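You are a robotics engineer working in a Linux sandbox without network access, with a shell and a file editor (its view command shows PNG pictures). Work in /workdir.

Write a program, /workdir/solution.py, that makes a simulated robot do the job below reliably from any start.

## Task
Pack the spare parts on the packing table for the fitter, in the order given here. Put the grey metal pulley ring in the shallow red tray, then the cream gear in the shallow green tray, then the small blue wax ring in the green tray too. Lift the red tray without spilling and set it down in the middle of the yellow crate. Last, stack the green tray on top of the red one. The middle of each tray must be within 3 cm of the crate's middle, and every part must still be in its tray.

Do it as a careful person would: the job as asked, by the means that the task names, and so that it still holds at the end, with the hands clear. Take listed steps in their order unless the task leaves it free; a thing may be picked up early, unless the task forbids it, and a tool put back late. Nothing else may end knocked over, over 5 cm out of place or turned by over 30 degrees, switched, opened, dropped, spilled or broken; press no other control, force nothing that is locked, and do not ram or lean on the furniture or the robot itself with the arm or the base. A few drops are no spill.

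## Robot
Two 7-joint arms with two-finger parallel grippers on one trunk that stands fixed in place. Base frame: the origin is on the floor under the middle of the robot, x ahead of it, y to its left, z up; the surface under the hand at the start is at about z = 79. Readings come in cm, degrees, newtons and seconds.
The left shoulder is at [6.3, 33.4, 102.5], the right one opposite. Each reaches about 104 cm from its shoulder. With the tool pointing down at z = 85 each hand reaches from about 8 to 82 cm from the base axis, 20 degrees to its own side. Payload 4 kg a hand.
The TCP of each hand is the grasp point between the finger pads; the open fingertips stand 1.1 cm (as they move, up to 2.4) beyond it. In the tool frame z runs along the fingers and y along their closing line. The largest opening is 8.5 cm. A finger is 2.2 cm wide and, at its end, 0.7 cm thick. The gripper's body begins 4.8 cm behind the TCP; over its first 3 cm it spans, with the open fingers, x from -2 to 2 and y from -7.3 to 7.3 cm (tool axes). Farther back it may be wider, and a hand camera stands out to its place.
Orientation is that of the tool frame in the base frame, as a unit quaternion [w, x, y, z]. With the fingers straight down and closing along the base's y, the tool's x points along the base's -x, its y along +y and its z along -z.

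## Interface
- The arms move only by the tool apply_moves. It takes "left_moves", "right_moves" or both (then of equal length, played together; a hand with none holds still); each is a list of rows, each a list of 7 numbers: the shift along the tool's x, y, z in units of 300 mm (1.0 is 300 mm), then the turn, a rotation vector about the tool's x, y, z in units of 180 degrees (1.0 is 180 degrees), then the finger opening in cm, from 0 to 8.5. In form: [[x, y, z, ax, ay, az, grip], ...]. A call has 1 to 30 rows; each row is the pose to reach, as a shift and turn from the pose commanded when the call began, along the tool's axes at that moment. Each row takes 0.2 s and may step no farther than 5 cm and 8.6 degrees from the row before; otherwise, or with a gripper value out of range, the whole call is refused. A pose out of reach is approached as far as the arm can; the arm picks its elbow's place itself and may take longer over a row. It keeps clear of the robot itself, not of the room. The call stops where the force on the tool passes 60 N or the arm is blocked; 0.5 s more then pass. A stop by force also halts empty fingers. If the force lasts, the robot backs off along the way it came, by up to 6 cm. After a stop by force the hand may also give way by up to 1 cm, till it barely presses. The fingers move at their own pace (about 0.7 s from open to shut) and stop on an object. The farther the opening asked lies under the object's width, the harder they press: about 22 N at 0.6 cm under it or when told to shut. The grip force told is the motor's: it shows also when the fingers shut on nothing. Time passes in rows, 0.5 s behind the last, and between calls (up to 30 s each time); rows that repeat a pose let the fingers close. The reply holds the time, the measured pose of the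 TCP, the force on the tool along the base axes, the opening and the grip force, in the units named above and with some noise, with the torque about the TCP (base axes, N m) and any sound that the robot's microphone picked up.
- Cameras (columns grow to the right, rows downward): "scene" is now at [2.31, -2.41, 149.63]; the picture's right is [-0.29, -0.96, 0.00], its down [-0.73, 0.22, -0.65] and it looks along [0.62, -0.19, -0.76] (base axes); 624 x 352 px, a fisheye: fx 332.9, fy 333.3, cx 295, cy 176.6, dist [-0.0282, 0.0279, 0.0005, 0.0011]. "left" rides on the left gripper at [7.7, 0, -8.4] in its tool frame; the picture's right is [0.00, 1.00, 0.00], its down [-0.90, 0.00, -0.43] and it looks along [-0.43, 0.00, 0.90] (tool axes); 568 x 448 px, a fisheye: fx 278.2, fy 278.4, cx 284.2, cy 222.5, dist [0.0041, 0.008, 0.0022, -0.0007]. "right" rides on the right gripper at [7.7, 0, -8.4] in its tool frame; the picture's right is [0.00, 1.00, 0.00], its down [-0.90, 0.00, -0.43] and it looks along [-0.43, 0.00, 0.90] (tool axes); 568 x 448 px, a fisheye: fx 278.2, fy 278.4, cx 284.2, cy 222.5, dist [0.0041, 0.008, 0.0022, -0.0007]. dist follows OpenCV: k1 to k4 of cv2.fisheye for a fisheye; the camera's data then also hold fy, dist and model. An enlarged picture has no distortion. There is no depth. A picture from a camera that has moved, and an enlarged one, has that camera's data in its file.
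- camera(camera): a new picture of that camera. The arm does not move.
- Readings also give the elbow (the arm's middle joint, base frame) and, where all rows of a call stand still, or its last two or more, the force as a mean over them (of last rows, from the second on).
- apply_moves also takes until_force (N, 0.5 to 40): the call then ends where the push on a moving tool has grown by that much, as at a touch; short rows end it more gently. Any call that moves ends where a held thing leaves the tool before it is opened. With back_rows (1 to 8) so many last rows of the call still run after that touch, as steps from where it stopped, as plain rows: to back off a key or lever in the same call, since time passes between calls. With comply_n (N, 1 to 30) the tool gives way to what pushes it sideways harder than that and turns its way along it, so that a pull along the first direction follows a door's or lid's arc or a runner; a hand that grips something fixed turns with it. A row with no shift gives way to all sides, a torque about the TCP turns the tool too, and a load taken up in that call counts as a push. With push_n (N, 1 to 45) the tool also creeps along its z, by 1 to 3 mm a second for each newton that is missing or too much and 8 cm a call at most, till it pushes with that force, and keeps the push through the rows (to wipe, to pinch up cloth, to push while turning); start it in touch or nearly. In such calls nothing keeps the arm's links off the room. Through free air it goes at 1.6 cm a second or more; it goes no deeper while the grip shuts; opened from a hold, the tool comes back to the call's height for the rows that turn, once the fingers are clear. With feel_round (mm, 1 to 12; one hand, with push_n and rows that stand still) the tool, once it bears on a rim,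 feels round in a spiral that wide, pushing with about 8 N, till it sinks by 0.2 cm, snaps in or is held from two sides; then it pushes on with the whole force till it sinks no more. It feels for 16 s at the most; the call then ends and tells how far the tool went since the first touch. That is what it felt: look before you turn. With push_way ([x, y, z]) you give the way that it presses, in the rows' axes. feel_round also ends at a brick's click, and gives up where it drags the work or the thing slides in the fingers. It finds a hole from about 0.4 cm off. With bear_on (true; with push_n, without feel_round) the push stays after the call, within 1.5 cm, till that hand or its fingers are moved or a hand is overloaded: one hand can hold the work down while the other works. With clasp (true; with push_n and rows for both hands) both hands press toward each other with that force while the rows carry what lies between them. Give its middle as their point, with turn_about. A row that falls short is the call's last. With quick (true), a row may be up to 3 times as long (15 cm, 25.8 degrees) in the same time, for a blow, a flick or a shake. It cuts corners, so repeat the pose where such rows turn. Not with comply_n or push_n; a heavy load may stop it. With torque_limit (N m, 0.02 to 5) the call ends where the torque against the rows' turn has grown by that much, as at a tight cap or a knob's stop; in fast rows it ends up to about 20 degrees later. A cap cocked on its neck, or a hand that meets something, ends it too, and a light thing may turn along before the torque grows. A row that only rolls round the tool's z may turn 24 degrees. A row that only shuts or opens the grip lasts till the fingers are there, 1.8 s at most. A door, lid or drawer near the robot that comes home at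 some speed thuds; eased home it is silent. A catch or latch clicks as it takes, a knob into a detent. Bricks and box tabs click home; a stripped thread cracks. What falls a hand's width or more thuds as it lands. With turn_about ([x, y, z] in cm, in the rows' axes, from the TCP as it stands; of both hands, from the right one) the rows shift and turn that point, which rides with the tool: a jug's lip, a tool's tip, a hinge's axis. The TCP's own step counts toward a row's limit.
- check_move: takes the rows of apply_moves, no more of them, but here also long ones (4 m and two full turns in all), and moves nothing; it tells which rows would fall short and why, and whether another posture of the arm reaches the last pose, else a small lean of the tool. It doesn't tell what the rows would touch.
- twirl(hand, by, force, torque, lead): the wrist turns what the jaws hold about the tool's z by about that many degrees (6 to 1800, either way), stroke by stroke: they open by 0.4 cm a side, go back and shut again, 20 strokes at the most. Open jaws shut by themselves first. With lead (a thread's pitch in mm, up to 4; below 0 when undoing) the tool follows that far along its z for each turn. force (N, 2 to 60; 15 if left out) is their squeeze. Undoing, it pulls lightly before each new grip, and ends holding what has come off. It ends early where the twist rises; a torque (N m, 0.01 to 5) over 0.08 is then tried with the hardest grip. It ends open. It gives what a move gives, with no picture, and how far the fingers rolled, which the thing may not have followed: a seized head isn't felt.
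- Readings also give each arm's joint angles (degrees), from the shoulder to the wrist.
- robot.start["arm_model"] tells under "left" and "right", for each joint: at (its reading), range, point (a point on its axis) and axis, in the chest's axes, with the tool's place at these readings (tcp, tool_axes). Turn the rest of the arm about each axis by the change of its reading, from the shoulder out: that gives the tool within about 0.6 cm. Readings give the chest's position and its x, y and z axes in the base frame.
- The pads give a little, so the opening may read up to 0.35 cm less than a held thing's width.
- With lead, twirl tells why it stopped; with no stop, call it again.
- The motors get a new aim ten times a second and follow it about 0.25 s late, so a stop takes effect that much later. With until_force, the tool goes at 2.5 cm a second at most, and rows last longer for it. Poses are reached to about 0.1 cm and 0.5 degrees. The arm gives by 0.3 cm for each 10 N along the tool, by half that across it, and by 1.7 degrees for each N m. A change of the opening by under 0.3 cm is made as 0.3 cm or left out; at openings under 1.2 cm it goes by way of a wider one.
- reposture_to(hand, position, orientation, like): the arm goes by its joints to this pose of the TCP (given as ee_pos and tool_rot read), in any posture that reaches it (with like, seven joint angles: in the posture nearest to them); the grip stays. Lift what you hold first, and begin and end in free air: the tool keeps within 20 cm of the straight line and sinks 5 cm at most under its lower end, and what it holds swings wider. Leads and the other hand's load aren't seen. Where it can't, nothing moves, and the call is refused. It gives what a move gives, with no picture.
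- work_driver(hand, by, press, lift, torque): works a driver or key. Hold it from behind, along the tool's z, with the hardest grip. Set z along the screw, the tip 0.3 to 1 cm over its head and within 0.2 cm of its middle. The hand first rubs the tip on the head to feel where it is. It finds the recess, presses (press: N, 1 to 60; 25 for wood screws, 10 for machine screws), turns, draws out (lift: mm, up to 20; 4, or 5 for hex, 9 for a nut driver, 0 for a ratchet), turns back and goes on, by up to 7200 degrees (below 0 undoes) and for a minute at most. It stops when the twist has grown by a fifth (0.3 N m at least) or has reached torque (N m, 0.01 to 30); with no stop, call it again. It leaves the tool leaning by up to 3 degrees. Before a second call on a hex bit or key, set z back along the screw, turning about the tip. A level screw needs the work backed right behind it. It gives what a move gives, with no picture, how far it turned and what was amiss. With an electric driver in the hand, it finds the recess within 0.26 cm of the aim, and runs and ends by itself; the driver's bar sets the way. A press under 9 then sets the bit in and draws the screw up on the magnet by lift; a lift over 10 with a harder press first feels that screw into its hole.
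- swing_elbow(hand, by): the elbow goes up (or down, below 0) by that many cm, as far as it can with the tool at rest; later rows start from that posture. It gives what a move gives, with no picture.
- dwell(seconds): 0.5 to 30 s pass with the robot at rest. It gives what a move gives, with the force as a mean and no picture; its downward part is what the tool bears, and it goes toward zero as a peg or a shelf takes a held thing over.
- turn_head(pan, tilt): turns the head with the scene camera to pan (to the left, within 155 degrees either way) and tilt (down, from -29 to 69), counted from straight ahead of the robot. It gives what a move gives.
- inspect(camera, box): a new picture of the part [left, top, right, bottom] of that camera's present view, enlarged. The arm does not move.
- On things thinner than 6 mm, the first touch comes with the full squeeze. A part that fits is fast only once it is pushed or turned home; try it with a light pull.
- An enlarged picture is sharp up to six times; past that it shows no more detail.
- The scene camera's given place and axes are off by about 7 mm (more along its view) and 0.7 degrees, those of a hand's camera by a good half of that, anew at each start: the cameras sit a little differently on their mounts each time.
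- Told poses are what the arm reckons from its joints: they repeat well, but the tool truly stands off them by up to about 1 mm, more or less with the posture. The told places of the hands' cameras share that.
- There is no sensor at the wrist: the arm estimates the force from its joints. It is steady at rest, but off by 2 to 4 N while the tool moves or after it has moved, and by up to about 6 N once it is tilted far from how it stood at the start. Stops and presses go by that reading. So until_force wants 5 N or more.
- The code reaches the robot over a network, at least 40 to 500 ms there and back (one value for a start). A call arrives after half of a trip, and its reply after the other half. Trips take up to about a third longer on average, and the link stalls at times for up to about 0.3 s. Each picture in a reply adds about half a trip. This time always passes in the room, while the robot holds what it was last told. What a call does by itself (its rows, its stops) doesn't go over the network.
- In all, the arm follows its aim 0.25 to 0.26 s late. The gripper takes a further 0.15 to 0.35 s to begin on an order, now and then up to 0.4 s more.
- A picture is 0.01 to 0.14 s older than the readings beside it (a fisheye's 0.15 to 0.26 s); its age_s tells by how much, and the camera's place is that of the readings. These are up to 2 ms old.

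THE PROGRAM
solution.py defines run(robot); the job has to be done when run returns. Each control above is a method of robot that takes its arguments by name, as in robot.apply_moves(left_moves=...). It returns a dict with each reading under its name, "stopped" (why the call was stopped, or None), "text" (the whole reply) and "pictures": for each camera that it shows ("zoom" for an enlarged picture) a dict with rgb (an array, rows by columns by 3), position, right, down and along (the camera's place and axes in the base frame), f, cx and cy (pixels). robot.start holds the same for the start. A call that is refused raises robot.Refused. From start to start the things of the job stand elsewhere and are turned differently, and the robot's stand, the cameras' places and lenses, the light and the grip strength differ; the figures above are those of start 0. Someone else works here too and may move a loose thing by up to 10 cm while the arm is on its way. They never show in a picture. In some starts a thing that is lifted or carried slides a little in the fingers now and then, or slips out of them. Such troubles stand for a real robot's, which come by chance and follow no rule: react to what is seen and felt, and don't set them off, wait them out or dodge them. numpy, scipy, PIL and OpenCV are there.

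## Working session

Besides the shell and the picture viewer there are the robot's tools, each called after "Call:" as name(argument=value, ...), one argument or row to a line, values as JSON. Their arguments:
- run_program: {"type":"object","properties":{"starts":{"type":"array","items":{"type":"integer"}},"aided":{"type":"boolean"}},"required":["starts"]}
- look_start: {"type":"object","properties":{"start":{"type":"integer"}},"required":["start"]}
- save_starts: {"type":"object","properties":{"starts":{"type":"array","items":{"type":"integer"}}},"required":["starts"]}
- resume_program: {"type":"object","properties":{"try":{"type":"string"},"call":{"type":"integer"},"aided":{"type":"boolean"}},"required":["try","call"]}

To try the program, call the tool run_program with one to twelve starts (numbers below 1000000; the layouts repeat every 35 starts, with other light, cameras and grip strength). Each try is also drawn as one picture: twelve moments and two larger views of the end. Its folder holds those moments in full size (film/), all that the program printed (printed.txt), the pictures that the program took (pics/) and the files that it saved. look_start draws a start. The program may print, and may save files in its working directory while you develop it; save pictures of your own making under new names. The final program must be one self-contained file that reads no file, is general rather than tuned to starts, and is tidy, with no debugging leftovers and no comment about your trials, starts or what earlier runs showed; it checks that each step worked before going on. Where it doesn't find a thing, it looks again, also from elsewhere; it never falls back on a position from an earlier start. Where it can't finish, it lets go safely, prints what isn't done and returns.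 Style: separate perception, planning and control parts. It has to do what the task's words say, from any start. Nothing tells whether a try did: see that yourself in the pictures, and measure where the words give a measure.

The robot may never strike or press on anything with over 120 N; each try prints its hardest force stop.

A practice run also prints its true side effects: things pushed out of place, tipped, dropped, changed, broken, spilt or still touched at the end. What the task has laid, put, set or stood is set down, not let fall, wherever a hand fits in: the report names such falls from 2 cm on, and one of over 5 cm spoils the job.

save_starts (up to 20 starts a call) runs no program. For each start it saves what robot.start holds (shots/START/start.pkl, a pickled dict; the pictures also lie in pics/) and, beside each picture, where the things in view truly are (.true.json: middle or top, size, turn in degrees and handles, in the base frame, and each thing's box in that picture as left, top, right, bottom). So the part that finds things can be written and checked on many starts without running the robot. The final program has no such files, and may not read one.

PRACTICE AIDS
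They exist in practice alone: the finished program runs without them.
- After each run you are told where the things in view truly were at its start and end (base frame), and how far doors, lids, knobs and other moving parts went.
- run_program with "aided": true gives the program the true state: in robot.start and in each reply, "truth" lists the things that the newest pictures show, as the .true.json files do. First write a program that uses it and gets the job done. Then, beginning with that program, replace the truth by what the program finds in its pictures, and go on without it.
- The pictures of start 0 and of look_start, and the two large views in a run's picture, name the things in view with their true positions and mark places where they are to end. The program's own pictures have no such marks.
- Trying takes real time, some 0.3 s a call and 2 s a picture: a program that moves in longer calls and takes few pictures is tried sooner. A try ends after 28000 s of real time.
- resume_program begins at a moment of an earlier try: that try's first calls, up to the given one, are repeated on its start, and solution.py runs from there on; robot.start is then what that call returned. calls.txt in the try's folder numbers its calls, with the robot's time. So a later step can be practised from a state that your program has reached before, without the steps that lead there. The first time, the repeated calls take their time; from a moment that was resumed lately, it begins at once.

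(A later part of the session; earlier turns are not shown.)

```bash
cd /workdir && cat src/e_control.py src/f_job.py
```

```text
# ======================================================================================
# Control
# ======================================================================================

TOUCH_FORCE = 7.0
HEAD_POSE = {"pan": 0.0, "tilt": 54.0}
PARKED_JOINTS = [-41.0, -2.0, 0.0, 106.0, 0.0, 76.0, -4.0]   # either arm at its parking pose, elbow up


class Setback(Exception):
    """A step has gone wrong in a way that another try may mend."""


class Snag(Setback):
    """The hand has met an obstacle or the arm its limits, so the next try had better use another grasp."""


class Slip(Setback):
    """The held thing has left the fingers."""

    def __init__(self):
        super().__init__("it slipped out of the fingers")


class Body:
    """The robot's arms, fingers and cameras."""

    def __init__(self, robot):
        self.robot = robot
        self.readings = robot.start
        self.openings = dict.fromkeys(HANDS, WIDE_OPEN)
        self.cameras = {name: Camera(name) for name in ("scene", *HANDS)}

    def tool(self, hand):
        w, *axis = self.readings[hand + "_tool_rot"]
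        return Pose(self.readings[hand + "_ee_pos"], Rotation.from_quat([*axis, w]).as_matrix())

    def roll(self, hand):
        return -SIDE[hand] * self.readings[hand + "_joint angles"][6]

    def twist(self, hand):
        """How far the upper arm has wound up, as it does by and by when the arm picks its own postures."""
        return abs(self.readings[hand + "_joint angles"][2])

    def unwind(self, hand):
        """Gives a parked arm its plain posture back."""
        try:
            self.readings = self.robot.reposture_to(hand=hand, position=self.readings[hand + "_ee_pos"],
                                                    orientation=self.readings[hand + "_tool_rot"], like=PARKED_JOINTS)
        except self.robot.Refused as refusal:
            print(f"The {hand} arm keeps its posture: {refusal}")

    def width(self, hand):
        return self.readings[hand + "_grip_width"]

    def is_empty(self, hand):
        """Whether fingers that were told to shut have done so on nothing."""
        return self.width(hand) < 0.3

    def face_table(self):
        self.robot.turn_head(**HEAD_POSE)

    def picture(self, camera):
        return self.robot.camera(camera=camera)["pictures"][camera]

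    def limbs(self, camera):
        """Balls that fill those parts of the arms which this camera may see."""
        points = []
        for hand in HANDS:
            joints = [shoulder(hand) - 14 * UP, shoulder(hand), np.array(self.readings[hand + "_elbow"])]
            if hand != camera:
                joints += list(self.tool(hand).place([(0, 0, -WRIST_TO_TCP), (0, 0, -6)]))
            points += [point for a, b in zip(joints, joints[1:]) for point in np.linspace(a, b, 12)]
        return balls(points, 6.5)

    def set_fingers(self, hand, opening):
        self.openings[hand] = opening
        self._play(hand, [self.tool(hand)])

    def squeeze(self, hand):
        """Shuts the fingers, or gives them time to shut."""
        self.set_fingers(hand, 0.0)

    def move(self, hand, path):
        """Follows a path through free air to its end."""
        if not self._play(hand, path + path[-1:]):
            reason = self.readings["stopped"]
            raise Slip() if "left the tool" in reason else Snag(reason)
        miss = path[-1].inverse() @ self.tool(hand)
        if length(miss.p) > 2 or length(turn_vector(miss.R)) > 5:
            raise Snag(f"the {hand} arm fell short of a pose")

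    def feel_down(self, hand, goal):
        """Creeps down to the goal or till it touches something; returns how far above the goal it ended."""
        start = self.tool(hand)
        over = goal.raised(start.p[2] - goal.p[2] - 0.5)
        self._play(hand, leg(hand, start, over, CREEP) + leg(hand, over, goal, CREEP), until_force=TOUCH_FORCE)
        return self.tool(hand).p[2] - goal.p[2]

    def _play(self, hand, path, **options):
        """Sends a path as rows, in as few calls as may be; tells whether it ran to its end."""
        origin = self.tool(hand)
        while path:
            steps = [origin.inverse() @ pose for pose in path[:30]]
            steps = list(itertools.takewhile(lambda step: length(turn_vector(step.R)) < 170, steps))
            rows = [np.r_[step.p / 30, turn_vector(step.R) / 180, self.openings[hand]].tolist() for step in steps]
            try:
                self.readings = self.robot.apply_moves(**{hand + "_moves": rows}, **options)
            except self.robot.Refused as refusal:
                raise Setback(f"a move was refused: {refusal}") from refusal
            if self.readings["stopped"]:
                return False
            origin, path = path[len(rows) - 1], path[len(rows):]
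        return True


# ======================================================================================
# The job
# ======================================================================================

MAX_TRIES = 8
PEEK = 4.5   # a held tray is kept this far aside while the camera looks past it


class Impasse(Exception):
    """The job cannot be finished."""


class Tipped(Setback):
    """A tray has turned in the fingers, and its path no longer fits."""


class Job:
    """Ties looking, planning and moving together, and mends what goes wrong."""

    def __init__(self, robot):
        self.body = Body(robot)
        self.world = World()
        self.held = None     # the grasp on the thing in the fingers
        self.missed = None   # where a thing was seen from above, but then not from close by
        self.done = set()

    # ---- getting about ----

    def travel(self, hand, goal):
        """Moves one hand, with the other one parked out of its way."""
        self.park(HANDS[1 - HANDS.index(hand)])
        self._go(hand, goal)

    def park(self, hand):
        if has_moved(self.body.tool(hand), parking_pose(hand)):
            self._go(hand, parking_pose(hand))
        if self.body.twist(hand) > 25:
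            self.body.unwind(hand)

    def _go(self, hand, goal):
        start, grasp = (self.world, hand, self.body.tool(hand), self.body.roll(hand)), self.held
        if grasp and grasp.hand == hand:
            self.carry(route(*start, goal, grasp.shape, grasp.pace, grasp.thing))
        else:
            self.body.move(hand, route(*start, goal, hand_shape(self.body.openings[hand]), BRISK))

    def carry(self, path):
        """Moves the held thing and watches the fingers: they shut if it is lost, and a tray that tips parts them."""
        grasp = self.held
        for stretch in stretches(self.world, grasp, path) if grasp.thing in BOXES else [path]:
            self.body.move(grasp.hand, stretch)
            if self.body.is_empty(grasp.hand):
                raise Slip()
            if grasp.thing in BOXES and abs(self.body.width(grasp.hand) - grasp.width) > 0.12:
                self.look_at_load()
                raise Tipped("it has tipped in the fingers")

    # ---- looking ----

    def look(self, camera):
        """A new view. Every view is also checked for boxes that have moved and for other objects."""
        limbs, grasp = self.body.limbs(camera), self.held
        if grasp and grasp.thing in PARTS:
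            limbs = np.concatenate([limbs, balls(self.body.tool(grasp.hand).place([UP]), grasp.thing.radius)])
        view = View(self.body.cameras[camera], self.body.picture(camera), limbs, self.world.rim())
        if view.camera.calibrated:
            self.world.notice_moves(view, [box for box in BOXES if not grasp or box is not grasp.thing])
        if not grasp:
            self.world.carve(view)
        return view

    def look_from(self, hand, pose):
        """A view from this pose, or from as near to it as the arm gets."""
        with contextlib.suppress(Snag):
            self.travel(hand, pose)
        return self.look(hand)

    def look_at_load(self):
        """Views from where the hand is; they also tell how a tray now sits in the fingers."""
        grasp = self.held
        views = [self.look(grasp.hand), self.look("scene")]
        if grasp.thing in BOXES:
            grasp.hold = sight_hold(grasp.thing, self.body.tool(grasp.hand), grasp.hold, views)
            grasp.width = self.body.width(grasp.hand)
        return views

    def overview(self, things):
        """Seeks things with the head's camera, with both arms out of its sight."""
        for hand in HANDS:
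            self.park(hand)
        view = self.look("scene")
        for thing in things:
            self.world.spot(thing, view)
        return view

    def places_to_look(self, thing):
        """Where the thing was last seen, where the head's camera shows it, and then all over the table."""
        world, start = self.world, np.array([50.0, 0.0, TABLE_Z])
        if thing in world.poses:
            start = world.poses[thing].p
            yield start
            del world.poses[thing]
        self.overview([thing])
        if thing in world.poses:
            yield world.poses[thing].p
            del world.poses[thing]
        yield from lookouts(start)

    def find(self, thing, hand=None):
        """Seeks a thing till a hand's camera shows it; returns that view."""
        for point in self.places_to_look(thing):
            hand = hand or ("left" if point[1] > 0 else "right")
            self.body.openings[hand] = max(self.body.openings[hand], 3.0)
            if self.body.twist(hand) > 45:
                self.park(hand)
            view = self.look_from(hand, viewpoint(hand, point + thing.height * UP, 24 if thing is CRATE else 17))
            if self.world.spot(thing, view):
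                return view
            hand = None
        raise Impasse(f"the {thing.name} is nowhere to be seen")

    def sightings(self, view):
        found = [sighting for sighting in (self.world.sight(box, view) for box in BOXES) if sighting]
        for sighting in found:
            self.world.update(sighting.box, sighting.pose)
        return found

    def calibrate_cameras(self):
        """Finds the boxes, and by them how each camera really sits on its mount."""
        world = self.world
        scene = self.overview(BOXES)
        for box in BOXES:
            if box not in world.poses:
                self.find(box)
        sightings = self.sightings(scene)
        for hand, tray in zip(("right", "left"), sorted((RED, GREEN), key=lambda box: world.poses[box].p[1])):
            for pose in viewpoints_around(hand, world.poses[tray].p):
                sightings += self.sightings(self.look_from(hand, pose))
        poses = calibrate(sightings)
        if not poses:
            raise Setback("the views of the boxes disagree")
        world.poses.update(poses)
        return scene

    def survey(self):
        """Gets to know the cameras and where all things are."""
        self.body.face_table()
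        for _ in range(3):
            try:
                scene = self.calibrate_cameras()
            except Setback as setback:
                print(f"While surveying: {setback}.")
                continue
            for part in PARTS:
                self.world.spot(part, scene)
            return
        raise Impasse("the cameras could not be calibrated")

    # ---- handling ----

    def pick(self, grasp):
        """Takes a last look from over the thing, feels down to it, and checks the grip by its width."""
        hand, thing, world = grasp.hand, grasp.thing, self.world
        planned = dict(world.poses)
        self.body.openings[hand] = grasp.opening
        self.travel(hand, (planned[thing] @ grasp.hold).raised(HOVER))
        found_again = self.missed and not has_moved(self.missed, planned[thing])
        if not world.spot(thing, self.look(hand)) and not found_again:
            self.missed = planned[thing]
            raise Setback("it does not show from close by")
        if any(has_moved(pose, world.poses[other]) for other, pose in planned.items()):
            raise Setback("something has been moved")
        if self.body.feel_down(hand, world.poses[thing] @ grasp.hold) > 0.5:
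            raise Snag("the fingers met something on the way down")
        self.body.squeeze(hand)
        width = self.body.width(hand)
        if abs(width - grasp.width) > 0.6:
            self.body.set_fingers(hand, grasp.opening)
            raise Snag("the fingers did not close on it as they should")
        self.held, grasp.width = grasp, width

    def lift_tray(self):
        """Raises a tray bit by bit, so that it can be put straight back if it tips."""
        grasp, start = self.held, self.body.tool(self.held.hand)
        for height in np.linspace(0, TRAY_LIFT, 5)[1:]:
            with contextlib.suppress(Tipped):
                self.carry(leg(grasp.hand, self.body.tool(grasp.hand), start.raised(height), grasp.pace))
            if abs(grasp.tipped) > 2 * SAG:
                self.lower(self.world.poses[grasp.thing])
                raise Snag("it tipped as it was lifted")

    def sees_goal(self):
        """Looks, from over it, where the held thing's goal is now."""
        world, goal = self.world, GOALS[self.held.thing]
        views = self.look_at_load()
        if not any(world.spot(goal, view) for view in views):
            return False
        if self.held.thing is GREEN and not world.is_placed(RED):
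            raise Setback("the red tray is no longer in the middle of the crate")
        return True

    def put(self):
        """Carries the held thing over its goal, looks, and sets it down once the goal is where it was expected."""
        grasp, world, goal = self.held, self.world, GOALS[self.held.thing]
        peek = PEEK if grasp.thing in BOXES else 0.0
        for _ in range(6):
            rest, planned = plan_rest(world, grasp, self.body.roll(grasp.hand)), world.poses[goal]
            if rest is None:
                raise Snag("it cannot be put in its place as it is held")
            lift = headroom(world, grasp.thing, planned @ rest)
            aside = Pose((-peek, peek * np.sign(grasp.hold.inverse().p[1]), 0))
            hover = (grasp.landing(planned @ rest) @ aside).raised(lift)
            with contextlib.suppress(Tipped):
                self.travel(grasp.hand, within_reach(grasp.hand, hover))
                if not self.sees_goal():
                    if peek > 2 * PEEK:
                        raise Setback(f"the {goal.name} is not to be seen")
                    peek += PEEK
                elif not has_moved(planned, world.poses[goal]) and self.set_down(world.poses[goal] @ rest, lift):
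                    return
        raise Snag("it would not go into its place")

    def set_down(self, pose, lift):
        """Lowers the held thing to a pose and lets go, unless it touches too early; tells which it was."""
        grasp, body, hand = self.held, self.body, self.held.hand
        first = grasp.landing(pose)
        if length((body.tool(hand).p - first.p)[:2]) > 1:
            self.carry(leg(hand, body.tool(hand), within_reach(hand, first.raised(lift)), grasp.pace))
        self.carry(leg(hand, body.tool(hand), first.raised(3.0), grasp.pace))
        return self.lower(pose)

    def lower(self, pose):
        """The last and slow part of setting a thing down, in which a tray that has tipped comes level again."""
        body, hand = self.body, self.held.hand
        last = pose @ self.held.settled
        if body.tool(hand).p[2] > last.p[2] + 3.5:
            body.move(hand, leg(hand, body.tool(hand), last.raised(3.0), SLOW))
        if body.feel_down(hand, last.raised(-1.0)) > 2.8:
            return False
        if body.is_empty(hand):
            raise Slip()
        self.release(pose)
        return True

    def release(self, pose):
        grasp, self.held = self.held, None
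        self.world.update(grasp.thing, pose)
        self.body.set_fingers(grasp.hand, grasp.opening)

    def let_go(self):
        """Puts what is still held back where it was taken from; tells whether it has fallen instead."""
        grasp, world = self.held, self.world
        if not grasp:
            return False
        self.body.squeeze(grasp.hand)
        if not self.body.is_empty(grasp.hand):
            origin = world.poses[grasp.thing]
            self.travel(grasp.hand, grasp.landing(origin).raised(HOVER))
            if self.set_down(origin, HOVER):
                return False
        pose = self.body.tool(grasp.hand) @ grasp.hold.inverse()
        self.release(Pose.level(*pose.p[:2], world.floor(grasp.thing, pose.p), pose.heading))
        return True

    # ---- the steps ----

    def undone_before(self, thing, view):
        """Those earlier steps that no longer hold. What belongs in this thing has to show in the view of it."""
        world = self.world
        earlier = itertools.takewhile(lambda other: other is not thing, GOALS)
        return [other for other in earlier
                if (GOALS[other] is thing and not world.spot(other, view)) or not world.is_placed(other)]

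    def choose_grasp(self, thing, view, failed):
        world, hand = self.world, view.camera.name
        if GOALS[thing] not in world.poses:
            self.find(GOALS[thing])
        grasp = plan_grasp(world, thing, failed)
        if grasp is None:
            for pose in viewpoints_around(hand, world.poses[thing].p):
                self.look_from(hand, pose)
            raise Setback("there seemed to be no room to take it")
        return grasp

    def complete(self, thing):
        """Brings a thing to its goal. Each try begins with a look, and only a look ends the step."""
        hand, tried, failed = None, [], []
        self.done.discard(thing)
        for _ in range(MAX_TRIES):
            try:
                fallen = self.let_go()   # what falls into its place is still taken up and set down
                view = self.find(thing, hand)
                undone = self.undone_before(thing, view)
                if undone:
                    self.complete(undone[0])
                elif self.world.is_placed(thing) and not fallen:
                    self.done.add(thing)
                    return
                else:
                    grasp = self.choose_grasp(thing, view, failed)
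                    hand, tried = grasp.hand, [self.world.poses[thing] @ grasp.hold]
                    self.pick(grasp)
                    if thing in BOXES:
                        self.lift_tray()
                    self.put()
            except Setback as setback:
                print(f"The {thing.name}: {setback}.")
                if isinstance(setback, Snag):
                    failed += tried
        raise Impasse(f"the {thing.name} could not be put in its place")

    def withdraw(self):
        for _ in range(3):
            try:
                self.let_go()
                for hand in HANDS:
                    self.park(hand)
                return
            except Setback as setback:
                print(f"While withdrawing: {setback}.")


def run(robot):
    job = Job(robot)
    try:
        job.survey()
        for thing in GOALS:
            job.complete(thing)
    except Exception as trouble:   # whatever it is, the hands have to let go safely
        print(f"Stopping ({type(trouble).__name__}): {trouble}.")
    job.withdraw()
    for thing, goal in GOALS.items():
        if thing not in job.done:
            print(f"Not done: the {thing.name} is not in its place at the {goal.name}.")
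```

```bash
cd /workdir && sed -n 120,200p runs/027_start26/dev.txt | cut -c1-260; ls runs/027_start26; cat runs/027_start26/printed.txt | head -30
```

```text
       sight green tray by right score 0.99 seen [16 17 19 22] range 34 ERR [0.04 0.14 0.05] yaw -0.1 truetilt 0
     spot gear by right: [ 65.58 -40.07  79.  ] h-0.0 tilt0.0 ERR [-0.02  0.03  0.  ] truetilt 0 [0.91, 0.89, 0.9] cpu 0.1
     plan gear: right at [ 65.58 -40.07  81.1 ] h165 tilt0 open 8.5 room 4.4 clutter 7274 cpu 0.1
#60 t114.6 R rows 9 -> [ 65.65 -40.11  86.05] h165 tilt0 roll -17 (model -8) w 8.53 gf 0 F [-0.7, 0.0, 1.4]   q [-15  50 -17  66  14  66 -17] 
#61 camera {'camera': 'right'}
       sight green tray by right score 0.98 seen [ 6  0  9 11] range 30 ERR [-0.07  0.01  0.05] yaw -0.2 truetilt 0
     spot gear by right: [ 65.61 -40.01  79.  ] h-0.0 tilt0.0 ERR [0.01 0.09 0.  ] truetilt 0 [0.9, 0.9, 0.92] cpu 0.1
#62 t117.6 R rows 11 G -> [ 65.66 -40.02  81.07] h165 tilt0 roll -18 (model -8) w 8.53 gf 0 F [-1.3, 0.2, 2.6]   q [-14  53 -16  69  14  59 -18] 
#63 t119.5 R rows 1 -> [ 65.65 -40.02  81.09] h165 tilt0 roll -18 (model -8) w 6.31 gf 40 F [-1.2, 0.3, 2.5]   q [-14  53 -16  69  14  59 -18] 
#64 t121.0 R rows 14 -> [ 65.67 -40.02  88.1 ] h165 tilt0 roll -16 (model -8) w 4.96 gf 2 F [-1.1, 1.8, 0.4] STOP ['stopped in row 5 (right hand): the held thing left the tool; the commanded pose is now the measured one'] q [-14  49 -16  64  13  68 -16] HELD [
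!! The gear: it slipped out of the fingers.
#65 t122.2 R rows 1 -> [ 65.65 -39.97  88.11] h165 tilt0 roll -16 (model -8) w 0.00 gf 30 F [-1.3, 1.5, 0.5]   q [-14  49 -16  64  13  69 -16] HELD [-10.08  -2.23   8.01] tilt 180
#66 t124.0 R rows 1 -> [ 65.65 -39.97  88.11] h165 tilt0 roll -16 (model -8) w 8.48 gf 0 F [-1.4, 1.6, 0.5]   q [-14  49 -16  64  13  69 -16] 
#67 t126.3 R rows 9 -> [ 63.68 -39.82  98.18] h173 tilt0 roll -7 (model 0) w 8.48 gf 0 F [0.5, 0.2, -0.2]   q [-15  42 -18  60  12  80  -7] 
#68 camera {'camera': 'right'}
       sight green tray by right score 0.91 seen [10 17 16 22] range 38 ERR [-0.04  0.08  0.05] yaw -0.0 truetilt 0
     spot gear by right: [ 56.48 -35.16  79.  ] h-0.0 tilt0.0 ERR [-0.02  0.04  0.  ] truetilt 180 [0.81, 0.8, 0.81] cpu 0.1
     plan gear: right at [ 56.63 -35.2   81.26] h165 tilt10 open 8.5 room 3.8 clutter 7274 cpu 0.1
#69 t129.4 R rows 10 -> [ 56.59 -35.26  86.21] h165 tilt10 roll -20 (model -11) w 8.48 gf 0 F [-2.2, -0.6, 1.9]   q [-13  45 -17  77  10  69 -20] 
#70 camera {'camera': 'right'}
       sight green tray by right score 0.63 seen [10  0  9  1] range 29 ERR [-0.03  0.05  0.05] yaw 0.4 truetilt 0
     spot gear by right: [ 56.53 -35.11  79.  ] h-0.0 tilt0.0 ERR [0.03 0.09 0.  ] truetilt 180 [0.78, 0.77, 0.78] cpu 0.1
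#71 t132.5 R rows 11 G -> [ 56.68 -35.03  81.33] h165 tilt10 roll -20 (model -12) w 8.48 gf 0 F [-1.3, 0.7, 2.1]   q [-12  49 -16  80  11  63 -20] 
#72 t134.3 R rows 1 -> [ 56.73 -35.09  81.34] h165 tilt10 roll -20 (model -11) w 6.31 gf 40 F [-1.5, 0.6, 1.6]   q [-12  49 -16  80  10  63 -20] 
#73 t139.1 R rows 20 -> [ 55.2  -58.28  88.16] h135 tilt10 roll -20 (model -16) w 6.31 gf 38 F [-0.8, 1.3, 2.7]   q [-33  49  -8  64   3  77 -20] HELD [0.18 0.01 0.94] tilt 180
#74 camera {'camera': 'right'}
       sight green tray by right score 0.98 seen [ 6 11 13 15] range 18 ERR [0.09 0.03 0.05] yaw 0.0 truetilt 0
#75 camera {'camera': 'scene'}
       sight yellow crate by scene score 0.88 seen [28 28 29 41] range 81 ERR [-0.05  0.22  0.  ] yaw 0.0 truetilt 0
       sight red tray by scene score 0.80 seen [16 16 12 21] range 95 ERR [0.1  0.23 0.05] yaw 0.0 truetilt 0
       sight green tray by scene score 0.80 seen [14 11 16  9] range 107 ERR [ 0.27 -0.05  0.05] yaw 0.7 truetilt 0
       sight green tray by right score 0.98 seen [ 6 11 13 15] range 18 ERR [0.09 0.03 0.05] yaw 0.0 truetilt 0
     spot green tray by right: [ 55.19 -61.17  79.  ] h90.0 tilt0.0 ERR [0.09 0.03 0.05] yaw 0.0 truetilt 0  cpu 0.1
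#76 t141.0 R rows 4 -> [ 55.28 -58.27  84.66] h135 tilt10 roll -20 (model -16) w 6.31 gf 38 F [-1.6, 0.3, 2.0]   q [-34  51 -10  66   5  73 -20] HELD [0.2  0.   0.94] tilt 180
#77 t143.7 R rows 10 G -> [ 55.37 -58.32  81.45] h135 tilt10 roll -20 (model -16) w 6.31 gf 38 F [-1.2, 0.2, 3.8] STOP  q [-34  54 -10  67   5  69 -20] HELD [0.1  0.04 0.95] tilt 179
#78 t144.9 R rows 1 -> [ 55.37 -58.31  81.44] h135 tilt10 roll -20 (model -16) w 8.53 gf 0 F [-0.9, 0.1, 3.3]   q [-34  54 -10  67   5  69 -20] 
#79 t147.8 R rows 12 -> [ 53.33 -57.23  98.6 ] h153 tilt0 roll -6 (model -0) w 8.53 gf 0 F [-0.7, -0.7, 1.0]   q [-34  34 -13  72   8  75  -6] 
#80 camera {'camera': 'right'}
       sight yellow crate by right score 0.82 seen [ 1 14  0 23] range 54 ERR [0.04 0.18 0.  ] yaw 0.2 truetilt 0
       sight green tray by right score 0.99 seen [15 15 22 23] range 28 ERR [0.05 0.09 0.05] yaw -0.0 truetilt 0
     spot gear by right: [ 55.39 -58.21  79.4 ] h-0.0 tilt0.0 ERR [0.09 0.09 0.  ] truetilt 180 [0.72, 0.73, 0.71, 0.72] cpu 0.1
#81 t150.8 R rows 10 -> [ 34.11 -51.91  97.65] h146 tilt0 roll -3 (model -0) w 8.53 gf 0 F [0.1, 0.3, 1.8]   q [-46  10 -13 110   2  61  -3] 
#82 camera {'camera': 'right'}
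       sight yellow crate by right score 0.79 seen [ 8 14  0 13] range 46 ERR [0.   0.11 0.  ] yaw 0.1 truetilt 0
       sight green tray by right score 0.98 seen [10  0 10  0] range 31 ERR [-0.1   0.08  0.05] yaw -0.1 truetilt 0
     spot wax ring by right: [ 35.7  -53.01  79.  ] h-0.0 tilt0.0 ERR [-0.    0.09  0.  ] truetilt 0 [0.86, 0.86, 0.83] cpu 0.1
     plan wax ring: right at [ 35.7  -53.01  81.54] h105 tilt0 open 6.2 room 6.1 clutter 7265 cpu 0.1
#83 t154.4 R rows 13 -> [ 35.7  -52.96  86.5 ] h105 tilt0 roll -45 (model -41) w 6.24 gf 0 F [-0.2, 1.8, 1.6]   q [-40  22  -8 118   4  40 -45] 
#84 camera {'camera': 'right'}
     spot wax ring by right: [ 35.79 -53.09  79.  ] h-0.0 tilt0.0 ERR [0.09 0.01 0.  ] truetilt 0 [0.83, 0.83, 0.84] cpu 0.1
#85 t157.6 R rows 11 G -> [ 35.81 -53.04  81.52] h105 tilt0 roll -46 (model -41) w 6.24 gf 0 F [-1.1, 0.9, 1.3]   q [-39  29  -6 121   5  31 -46] 
#86 t159.4 R rows 1 -> [ 35.8  -53.02  81.53] h105 tilt0 roll -46 (model -41) w 4.00 gf 40 F [-1.1, 0.8, 1.4]   q [-39  29  -6 121   5  31 -46] 
#87 t163.0 R rows 15 -> [ 55.2  -65.18  88.58] h105 tilt0 roll -44 (model -42) w 4.00 gf 40 F [-1.9, 1.1, 1.8]   q [-36  46  -5  68   4  66 -44] HELD [0.02 0.   1.68] tilt 0
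#88 camera {'camera': 'right'}
       sight green tray by right score 1.00 seen [ 9 16 15 18] range 21 ERR [ 0.09 -0.02  0.05] yaw 0.0 truetilt 0
#89 camera {'camera': 'scene'}
       sight yellow crate by scene score 0.88 seen [28 28 29 41] range 81 ERR [-0.05  0.22  0.  ] yaw 0.1 truetilt 0
       sight red tray by scene score 0.82 seen [16 16 12 21] range 95 ERR [0.1  0.23 0.05] yaw 0.0 truetilt 0
       sight green tray by scene score 0.77 seen [14  9 13 17] range 107 ERR [ 0.16 -0.09  0.05] yaw 0.3 truetilt 0
       sight green tray by right score 1.00 seen [ 9 16 15 18] range 21 ERR [ 0.09 -0.02  0.05] yaw 0.0 truetilt 0
     spot green tray by right: [ 55.19 -61.22  79.  ] h90.0 tilt0.0 ERR [ 0.09 -0.02  0.05] yaw 0.0 truetilt 0  cpu 0.0
#90 t165.0 R rows 4 -> [ 55.22 -65.06  84.92] h105 tilt0 roll -45 (model -42) w 4.00 gf 40 F [-0.3, -0.5, 2.2]   q [-36  48  -5  71   4  62 -45] HELD [0.03 0.03 1.72] tilt 0
#91 t167.5 R rows 9 G -> [ 55.23 -65.17  81.91] h105 tilt0 roll -44 (model -42) w 4.00 gf 39 F [-1.0, 1.6, 2.0] STOP  q [-36  50  -4  72   4  58 -44] HELD [0.02 0.04 1.71] tilt 0
#92 t168.9 R rows 1 -> [ 55.15 -65.17  81.9 ] h105 tilt0 roll -44 (model -42) w 6.29 gf 0 F [-0.8, 1.6, 1.2]   q [-36  50  -4  72   4  58 -44] 
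#93 t172.2 R rows 14 -> [ 53.55 -64.09  97.98] h147 tilt0 roll -6 (model 0) w 6.29 gf 0 F [0.3, 0.1, 0.8]   q [-40  39 -14  63   9  78  -6] 
#94 camera {'camera': 'right'}
       sight green tray by right score 0.98 seen [11 16 22 22] range 28 ERR [0.05 0.04 0.05] yaw -0.0 truetilt 0
     spot wax ring by right: [ 55.2 -65.1  79.4] h-0.0 tilt0.0 ERR [0.  0.1 0. ] truetilt 0 [0.92, 0.92, 0.92, 0.95] cpu 0.1
#95 t175.8 R rows 13 -> [ 27.98 -51.98 106.  ] h135 tilt0 roll -3 (model -4) w 6.29 gf 0 F [0.6, 1.1, 1.5]   q [-52  -2 -10 106   0  76  -3] 
#96 t178.9 L rows 13 -> [48.18 40.82 99.52] h-169 tilt0 roll 1 (model -0) w 8.53 gf 0 F [0.4, -1.2, 0.9]   q [-14  19  -4  93   1  68  -1] 
#97 camera {'camera': 'left'}
       sight red tray by left score 1.00 seen [15 16 22 22] range 30 ERR [0.09 0.02 0.05] yaw 0.1 truetilt 0
       sight red tray by left score 1.00 seen [15 16 22 22] range 30 ERR [0.09 0.02 0.05] yaw 0.1 truetilt 0
     spot red tray by left: [50.09 41.22 79.  ] h90.1 tilt0.0 ERR [0.09 0.02 0.05] yaw 0.1 truetilt 0  cpu 0.1
     spot pulley ring by left: [50.14 41.18 79.4 ] h-0.0 tilt0.0 ERR [ 0.04 -0.02  0.  ] truetilt 0 [0.83, 0.84, 0.83, 0.81] cpu 0.2
     plan red tray: left at [50.07 51.42 82.3 ] h-180 tilt0 open 3.0 room 31.1 clutter 7265 cpu 0.0
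#98 t182.0 L rows 10 -> [50.13 51.42 87.32] h180 tilt0 roll -21 (model -23) w 3.00 gf 0 F [-1.0, -0.5, 0.4]   q [-25  33  -3  95   2  52  21] 
#99 camera {'camera': 'left'}
       sight red tray by left score 0.99 seen [16 12 14 21] range 21 ERR [0.15 0.06 0.05] yaw 0.1 truetilt 0
       sight red tray by left score 0.99 seen [16 12 14 21] range 21 ERR [0.15 0.06 0.05] yaw 0.1 truetilt 0
     spot red tray by left: [50.15 41.26 79.  ] h90.1 tilt0.0 ERR [0.15 0.06 0.05] yaw 0.1 truetilt 0  cpu 0.0
calls.txt
clutter.pkl
dev.txt
film
film.png
pics
printed.txt
solution.py
views.pkl
FAULT [('tip', 'red', (11, 0, 38, 0.8))]
The gear: something has been moved.
The gear: it slipped out of the fingers.
The gear: it slipped out of the fingers.
The gear: it slipped out of the fingers.
INJECTED tip
The red tray: it tipped as it was lifted.
```

```bash
cd /workdir && grep -n -B8 -A25 "refused" runs/027_start18/dev.txt | cut -c1-330 | head -90
```

```text
264-#156 t321.9 R rows 5 -> [ 69.9  -55.74  85.48] h-180 tilt0 roll 12 (model 20) w 1.15 gf 22 F [0.4, -0.7, 0.3]   q [-26  63 -23  39  21  80  12] HELD [ -0.04 -10.14   1.76] tilt 1
265-#157 t323.8 R rows 5 -> [ 69.85 -55.79  88.57] h-180 tilt0 roll 13 (model 20) w 1.15 gf 22 F [0.4, -0.6, -1.4]   q [-26  62 -23  36  20  84  13] HELD [ -0.01 -10.19   1.79] tilt 1
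266-#158 t325.7 R rows 5 -> [ 69.82 -55.7   91.61] h-180 tilt0 roll 14 (model 20) w 1.15 gf 22 F [-0.5, -0.3, -2.9]   q [-25  61 -23  32  20  89  14] HELD [ -0.08 -10.2    1.73] tilt 1
267-!! INJECTED tip
268-#159 t329.0 R rows 12 -> [ 69.79 -55.76  82.44] h-180 tilt1 roll 12 (model 20) w 1.15 gf 22 F [-1.9, 0.3, 0.9]   q [-27  65 -22  41  20  76  12] HELD [ -0.03 -10.14   1.74] tilt 0
269-#160 t330.9 R rows 1 -> [ 69.79 -55.75  82.45] h-180 tilt0 roll 12 (model 20) w 4.00 gf 0 F [-1.3, 1.0, 3.1]   q [-26  65 -22  42  20  76  12] HELD [ -0.03 -10.15   1.75] tilt 0
270-#161 t333.6 R rows 12 -> [ 69.7  -55.66  83.03] h-180 tilt26 roll 25 (model 30) w 4.00 gf 0 F [-2.0, -0.6, 0.9]  ['right hand out of reach, approached as far as the arm can: row 9 (row 9: joint 4 at its end (1 is at the shoulder); short by 0.2 cm and 3.0 degrees)'] q [-30  83 -31   2   7 106  25] HELD [-0.02 -8.05  6.47] til
271-#162 t335.3 R rows 1 -> [ 69.69 -55.66  83.01] h-180 tilt26 roll 25 (model 30) w 1.55 gf 22 F [-1.8, -0.6, 1.0]   q [-30  83 -31   2   7 106  25] HELD [ 0.   -8.64  6.62] tilt 0
272:!! The green tray: a move was refused: row 1 steps farther than a row can; nothing moved.
273-#164 t336.7 R rows 1 -> [ 69.7  -55.66  83.02] h-180 tilt26 roll 25 (model 30) w 1.55 gf 22 F [-1.9, -0.1, 1.1]   q [-30  83 -31   2   7 106  25] HELD [-0.01 -8.65  6.62] tilt 0
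274-#165 t339.5 R rows 9 -> [ 68.91 -54.88  86.67] h-180 tilt15 roll 20 (model 26) w 1.55 gf 22 F [-0.3, 0.7, -0.4]   q [-31  67 -22  30   6  90  20] HELD [-0.05 -8.71  6.72] tilt 10
275-#166 camera {'camera': 'right'}
276-#167 camera {'camera': 'scene'}
277-       sight yellow crate by scene score 0.82 seen [27 28 31 40] range 89 ERR [ 0.   -0.04  0.  ] yaw 0.3 truetilt 0
278-       sight red tray by scene score 1.00 seen [16 16  0 21] range 90 ERR [-0.08 -0.04  0.05] yaw 0.4 truetilt 0
279-     in hand green tray: shift [ 0.07 -0.11  0.99] turn [-25.2   -0.84  -0.17] tilt 9.8 ERR [ 0.04 -0.02 -0.02] yaw 0.1 truetilt 10 scores [(0.95, [13, 14, 11, 18]), (0.84, [17, 5, 7, 21])]
280-!! The green tray: it has tipped in the fingers.
281-#168 t342.1 R rows 1 -> [ 68.91 -54.88  86.66] h-180 tilt15 roll 20 (model 26) w 1.55 gf 22 F [-0.4, 0.7, -0.2]   q [-31  67 -22  30   6  90  20] HELD [-0.05 -8.71  6.71] tilt 10
282-#169 t344.7 R rows 9 -> [ 68.08 -54.22  95.43] h-180 tilt14 roll 19 (model 25) w 1.55 gf 22 F [-0.5, 0.9, -0.5]   q [-29  62 -21  23   6 100  19] HELD [-0.01 -8.66  6.71] tilt 12
283-#170 t346.6 R rows 5 -> [ 69.67 -53.37  95.43] h-180 tilt4 roll 15 (model 20) w 1.55 gf 22 F [-1.4, 0.8, -1.2]   q [-23  60 -17  28  11  94  15] HELD [-0.03 -8.73  6.66] tilt 22
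284-#171 t348.3 R rows 4 -> [ 69.68 -53.37  93.54] h180 tilt4 roll 15 (model 20) w 1.55 gf 22 F [-0.1, 0.7, -1.0]   q [-24  59 -18  33  11  90  15] HELD [-0.03 -8.6   6.7 ] tilt 22
285-#172 t351.1 R rows 10 -> [ 69.75 -55.98  86.14] h-180 tilt4 roll 17 (model 21) w 1.41 gf 22 F [0.0, 1.0, 0.7]   q [-26  63 -16  37  11  82  17] HELD [ 0.02 -9.72  4.55] tilt 8
286-#173 t353.9 R rows 9 G -> [ 69.84 -55.94  83.32] h180 tilt4 roll 16 (model 22) w 1.18 gf 22 F [1.1, -0.4, 0.7] STOP  q [-27  64 -18  40  12  77  16] HELD [ -0.01 -10.15   2.96] tilt 2
287-#174 t355.4 R rows 1 -> [ 69.75 -55.83  83.32] h180 tilt4 roll 16 (model 22) w 3.03 gf 0 F [-0.9, 0.4, 1.8]   q [-27  64 -18  41  12  77  16] 
288-#175 t358.5 R rows 11 -> [ 65.83 -44.81  99.15] h169 tilt7 roll -6 (model 0) w 3.03 gf 0 F [-0.5, 0.0, 1.9]   q [-19  40 -16  61  11  74  -6] 
289-#176 camera {'camera': 'right'}
290-       sight green tray by right score 1.00 seen [16 17 22 21] range 30 ERR [-0.01 -0.01  0.05] yaw 0.3 truetilt 0
291-       sight green tray by right score 1.00 seen [16 17 22 21] range 30 ERR [-0.01 -0.01  0.05] yaw 0.3 truetilt 0
292-     spot green tray by right: [ 69.79 -45.51  79.  ] h90.3 tilt0.0 ERR [-0.01 -0.01  0.05] yaw 0.3 truetilt 0  cpu 0.1
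293-     spot gear by right: [ 69.61 -43.08  79.4 ] h-0.0 tilt0.0 ERR [0.01 0.02 0.  ] truetilt 0 [0.9, 0.89, 0.88, 0.9] cpu 0.1
294-     spot wax ring by right: [ 69.56 -37.93  79.4 ] h-0.0 tilt0.0 ERR [-0.04 -0.03  0.  ] truetilt 0 [0.82, 0.81, 0.82, 0.87] cpu 0.1
295-     plan green tray: right at [ 62.59 -45.54  82.3 ] h-90 tilt0 open 3.0 room 22.5 clutter 7930 cpu 0.0
296-#177 t364.6 R rows 20 -> [ 62.6  -45.59  87.28] h-90 tilt0 roll 83 (model 102) w 3.03 gf 0 F [-1.9, 0.1, 1.0]   q [-30  51 -37  70  30  69  83] 
297-#178 camera {'camera': 'right'}
```

```bash
cd /workdir && grep -l "slipped\|left the tool" runs/*/printed.txt | while read f; do echo "$f: $(grep -c 'slipped\|left the tool' $f) :: $(grep 'slipped\|left the tool\|INJECTED' $f | cut -c1-50 | tr '\n' '|')"; done; ls runs | wc -l; ls runs/027_start26/pics | head -50
```

```text
runs/008_start0/printed.txt: 2 :: #51 t121.7 R rows 20 -> [ 58.16 -55.06  88.29] h-1|gear: stopped in row 12 (right hand): the held thi|
runs/009_start32/printed.txt: 2 :: #39 t80.2 R rows 15 -> [ 73.83 -70.24  88.48] h135|gear: stopped in row 5 (right hand): the held thin|
runs/009_start8/printed.txt: 4 :: #40 t103.7 R rows 21 -> [ 72.2  -39.12  88.09] h16|gear: stopped in row 6 (right hand): the held thin|#49 t121.7 R rows 22 -> [ 74.04 -38.36  88.09] h18|gear: stopped in row 5 (right hand): the held thin|
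runs/011_start2/printed.txt: 2 :: pulley ring: stopped in row 11 (left hand): the he|pulley ring: stopped in row 7 (left hand): the hel|
runs/014_start15/printed.txt: 1 :: The wax ring: it slipped out of the fingers.|
runs/016_start29/printed.txt: 1 :: The pulley ring: it slipped out of the fingers.|
runs/017_start108/printed.txt: 1 :: The gear: it slipped out of the fingers.|
runs/019_start28/printed.txt: 1 :: The gear: it slipped out of the fingers.|The wax ring: INJECTED drop.|
runs/020_start29/printed.txt: 2 :: The gear: it slipped out of the fingers.|The gear: it slipped out of the fingers.|The wax ring: INJECTED drop.|
runs/021_start202/printed.txt: 2 :: The gear: it slipped out of the fingers.|The red tray: it slipped out of the fingers.|
runs/021_start203/printed.txt: 2 :: The gear: it slipped out of the fingers.|The green tray: it slipped out of the fingers.|
runs/023_start202/printed.txt: 1 :: INJECTED tip|The red tray: it slipped out of the fingers.|
runs/024_start19/printed.txt: 1 :: INJECTED lose|The red tray: it slipped out of the fingers.|INJECTED tip|
runs/024_start33/printed.txt: 1 :: INJECTED lose|The wax ring: it slipped out of the fingers.|INJECTED tip|
runs/024_start34/printed.txt: 1 :: INJECTED tip|INJECTED tip|INJECTED lose|The green tray: it slipped out of the fingers.|
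runs/027_start26/printed.txt: 3 :: The gear: it slipped out of the fingers.|The gear: it slipped out of the fingers.|The gear: it slipped out of the fingers.|INJECTED tip|
108
000_left.json
000_left.png
000_right.json
000_right.png
000_scene.json
000_scene.png
009_scene.json
009_scene.png
011_right.json
011_right.png
014_right.json
014_right.png
016_right.json
016_right.png
020_left.json
020_left.png
023_left.json
023_left.png
025_left.json
025_left.png
028_left.json
028_left.png
030_left.json
030_left.png
035_left.json
035_left.png
036_scene.json
036_scene.png
042_left.json
042_left.png
046_right.json
046_right.png
049_right.json
049_right.png
051_right.json
051_right.png
054_right.json
054_right.png
063_right.json
063_right.png
065_right.json
065_right.png
074_right.json
074_right.png
076_right.json
076_right.png
085_right.json
085_right.png
087_right.json
087_right.png
```

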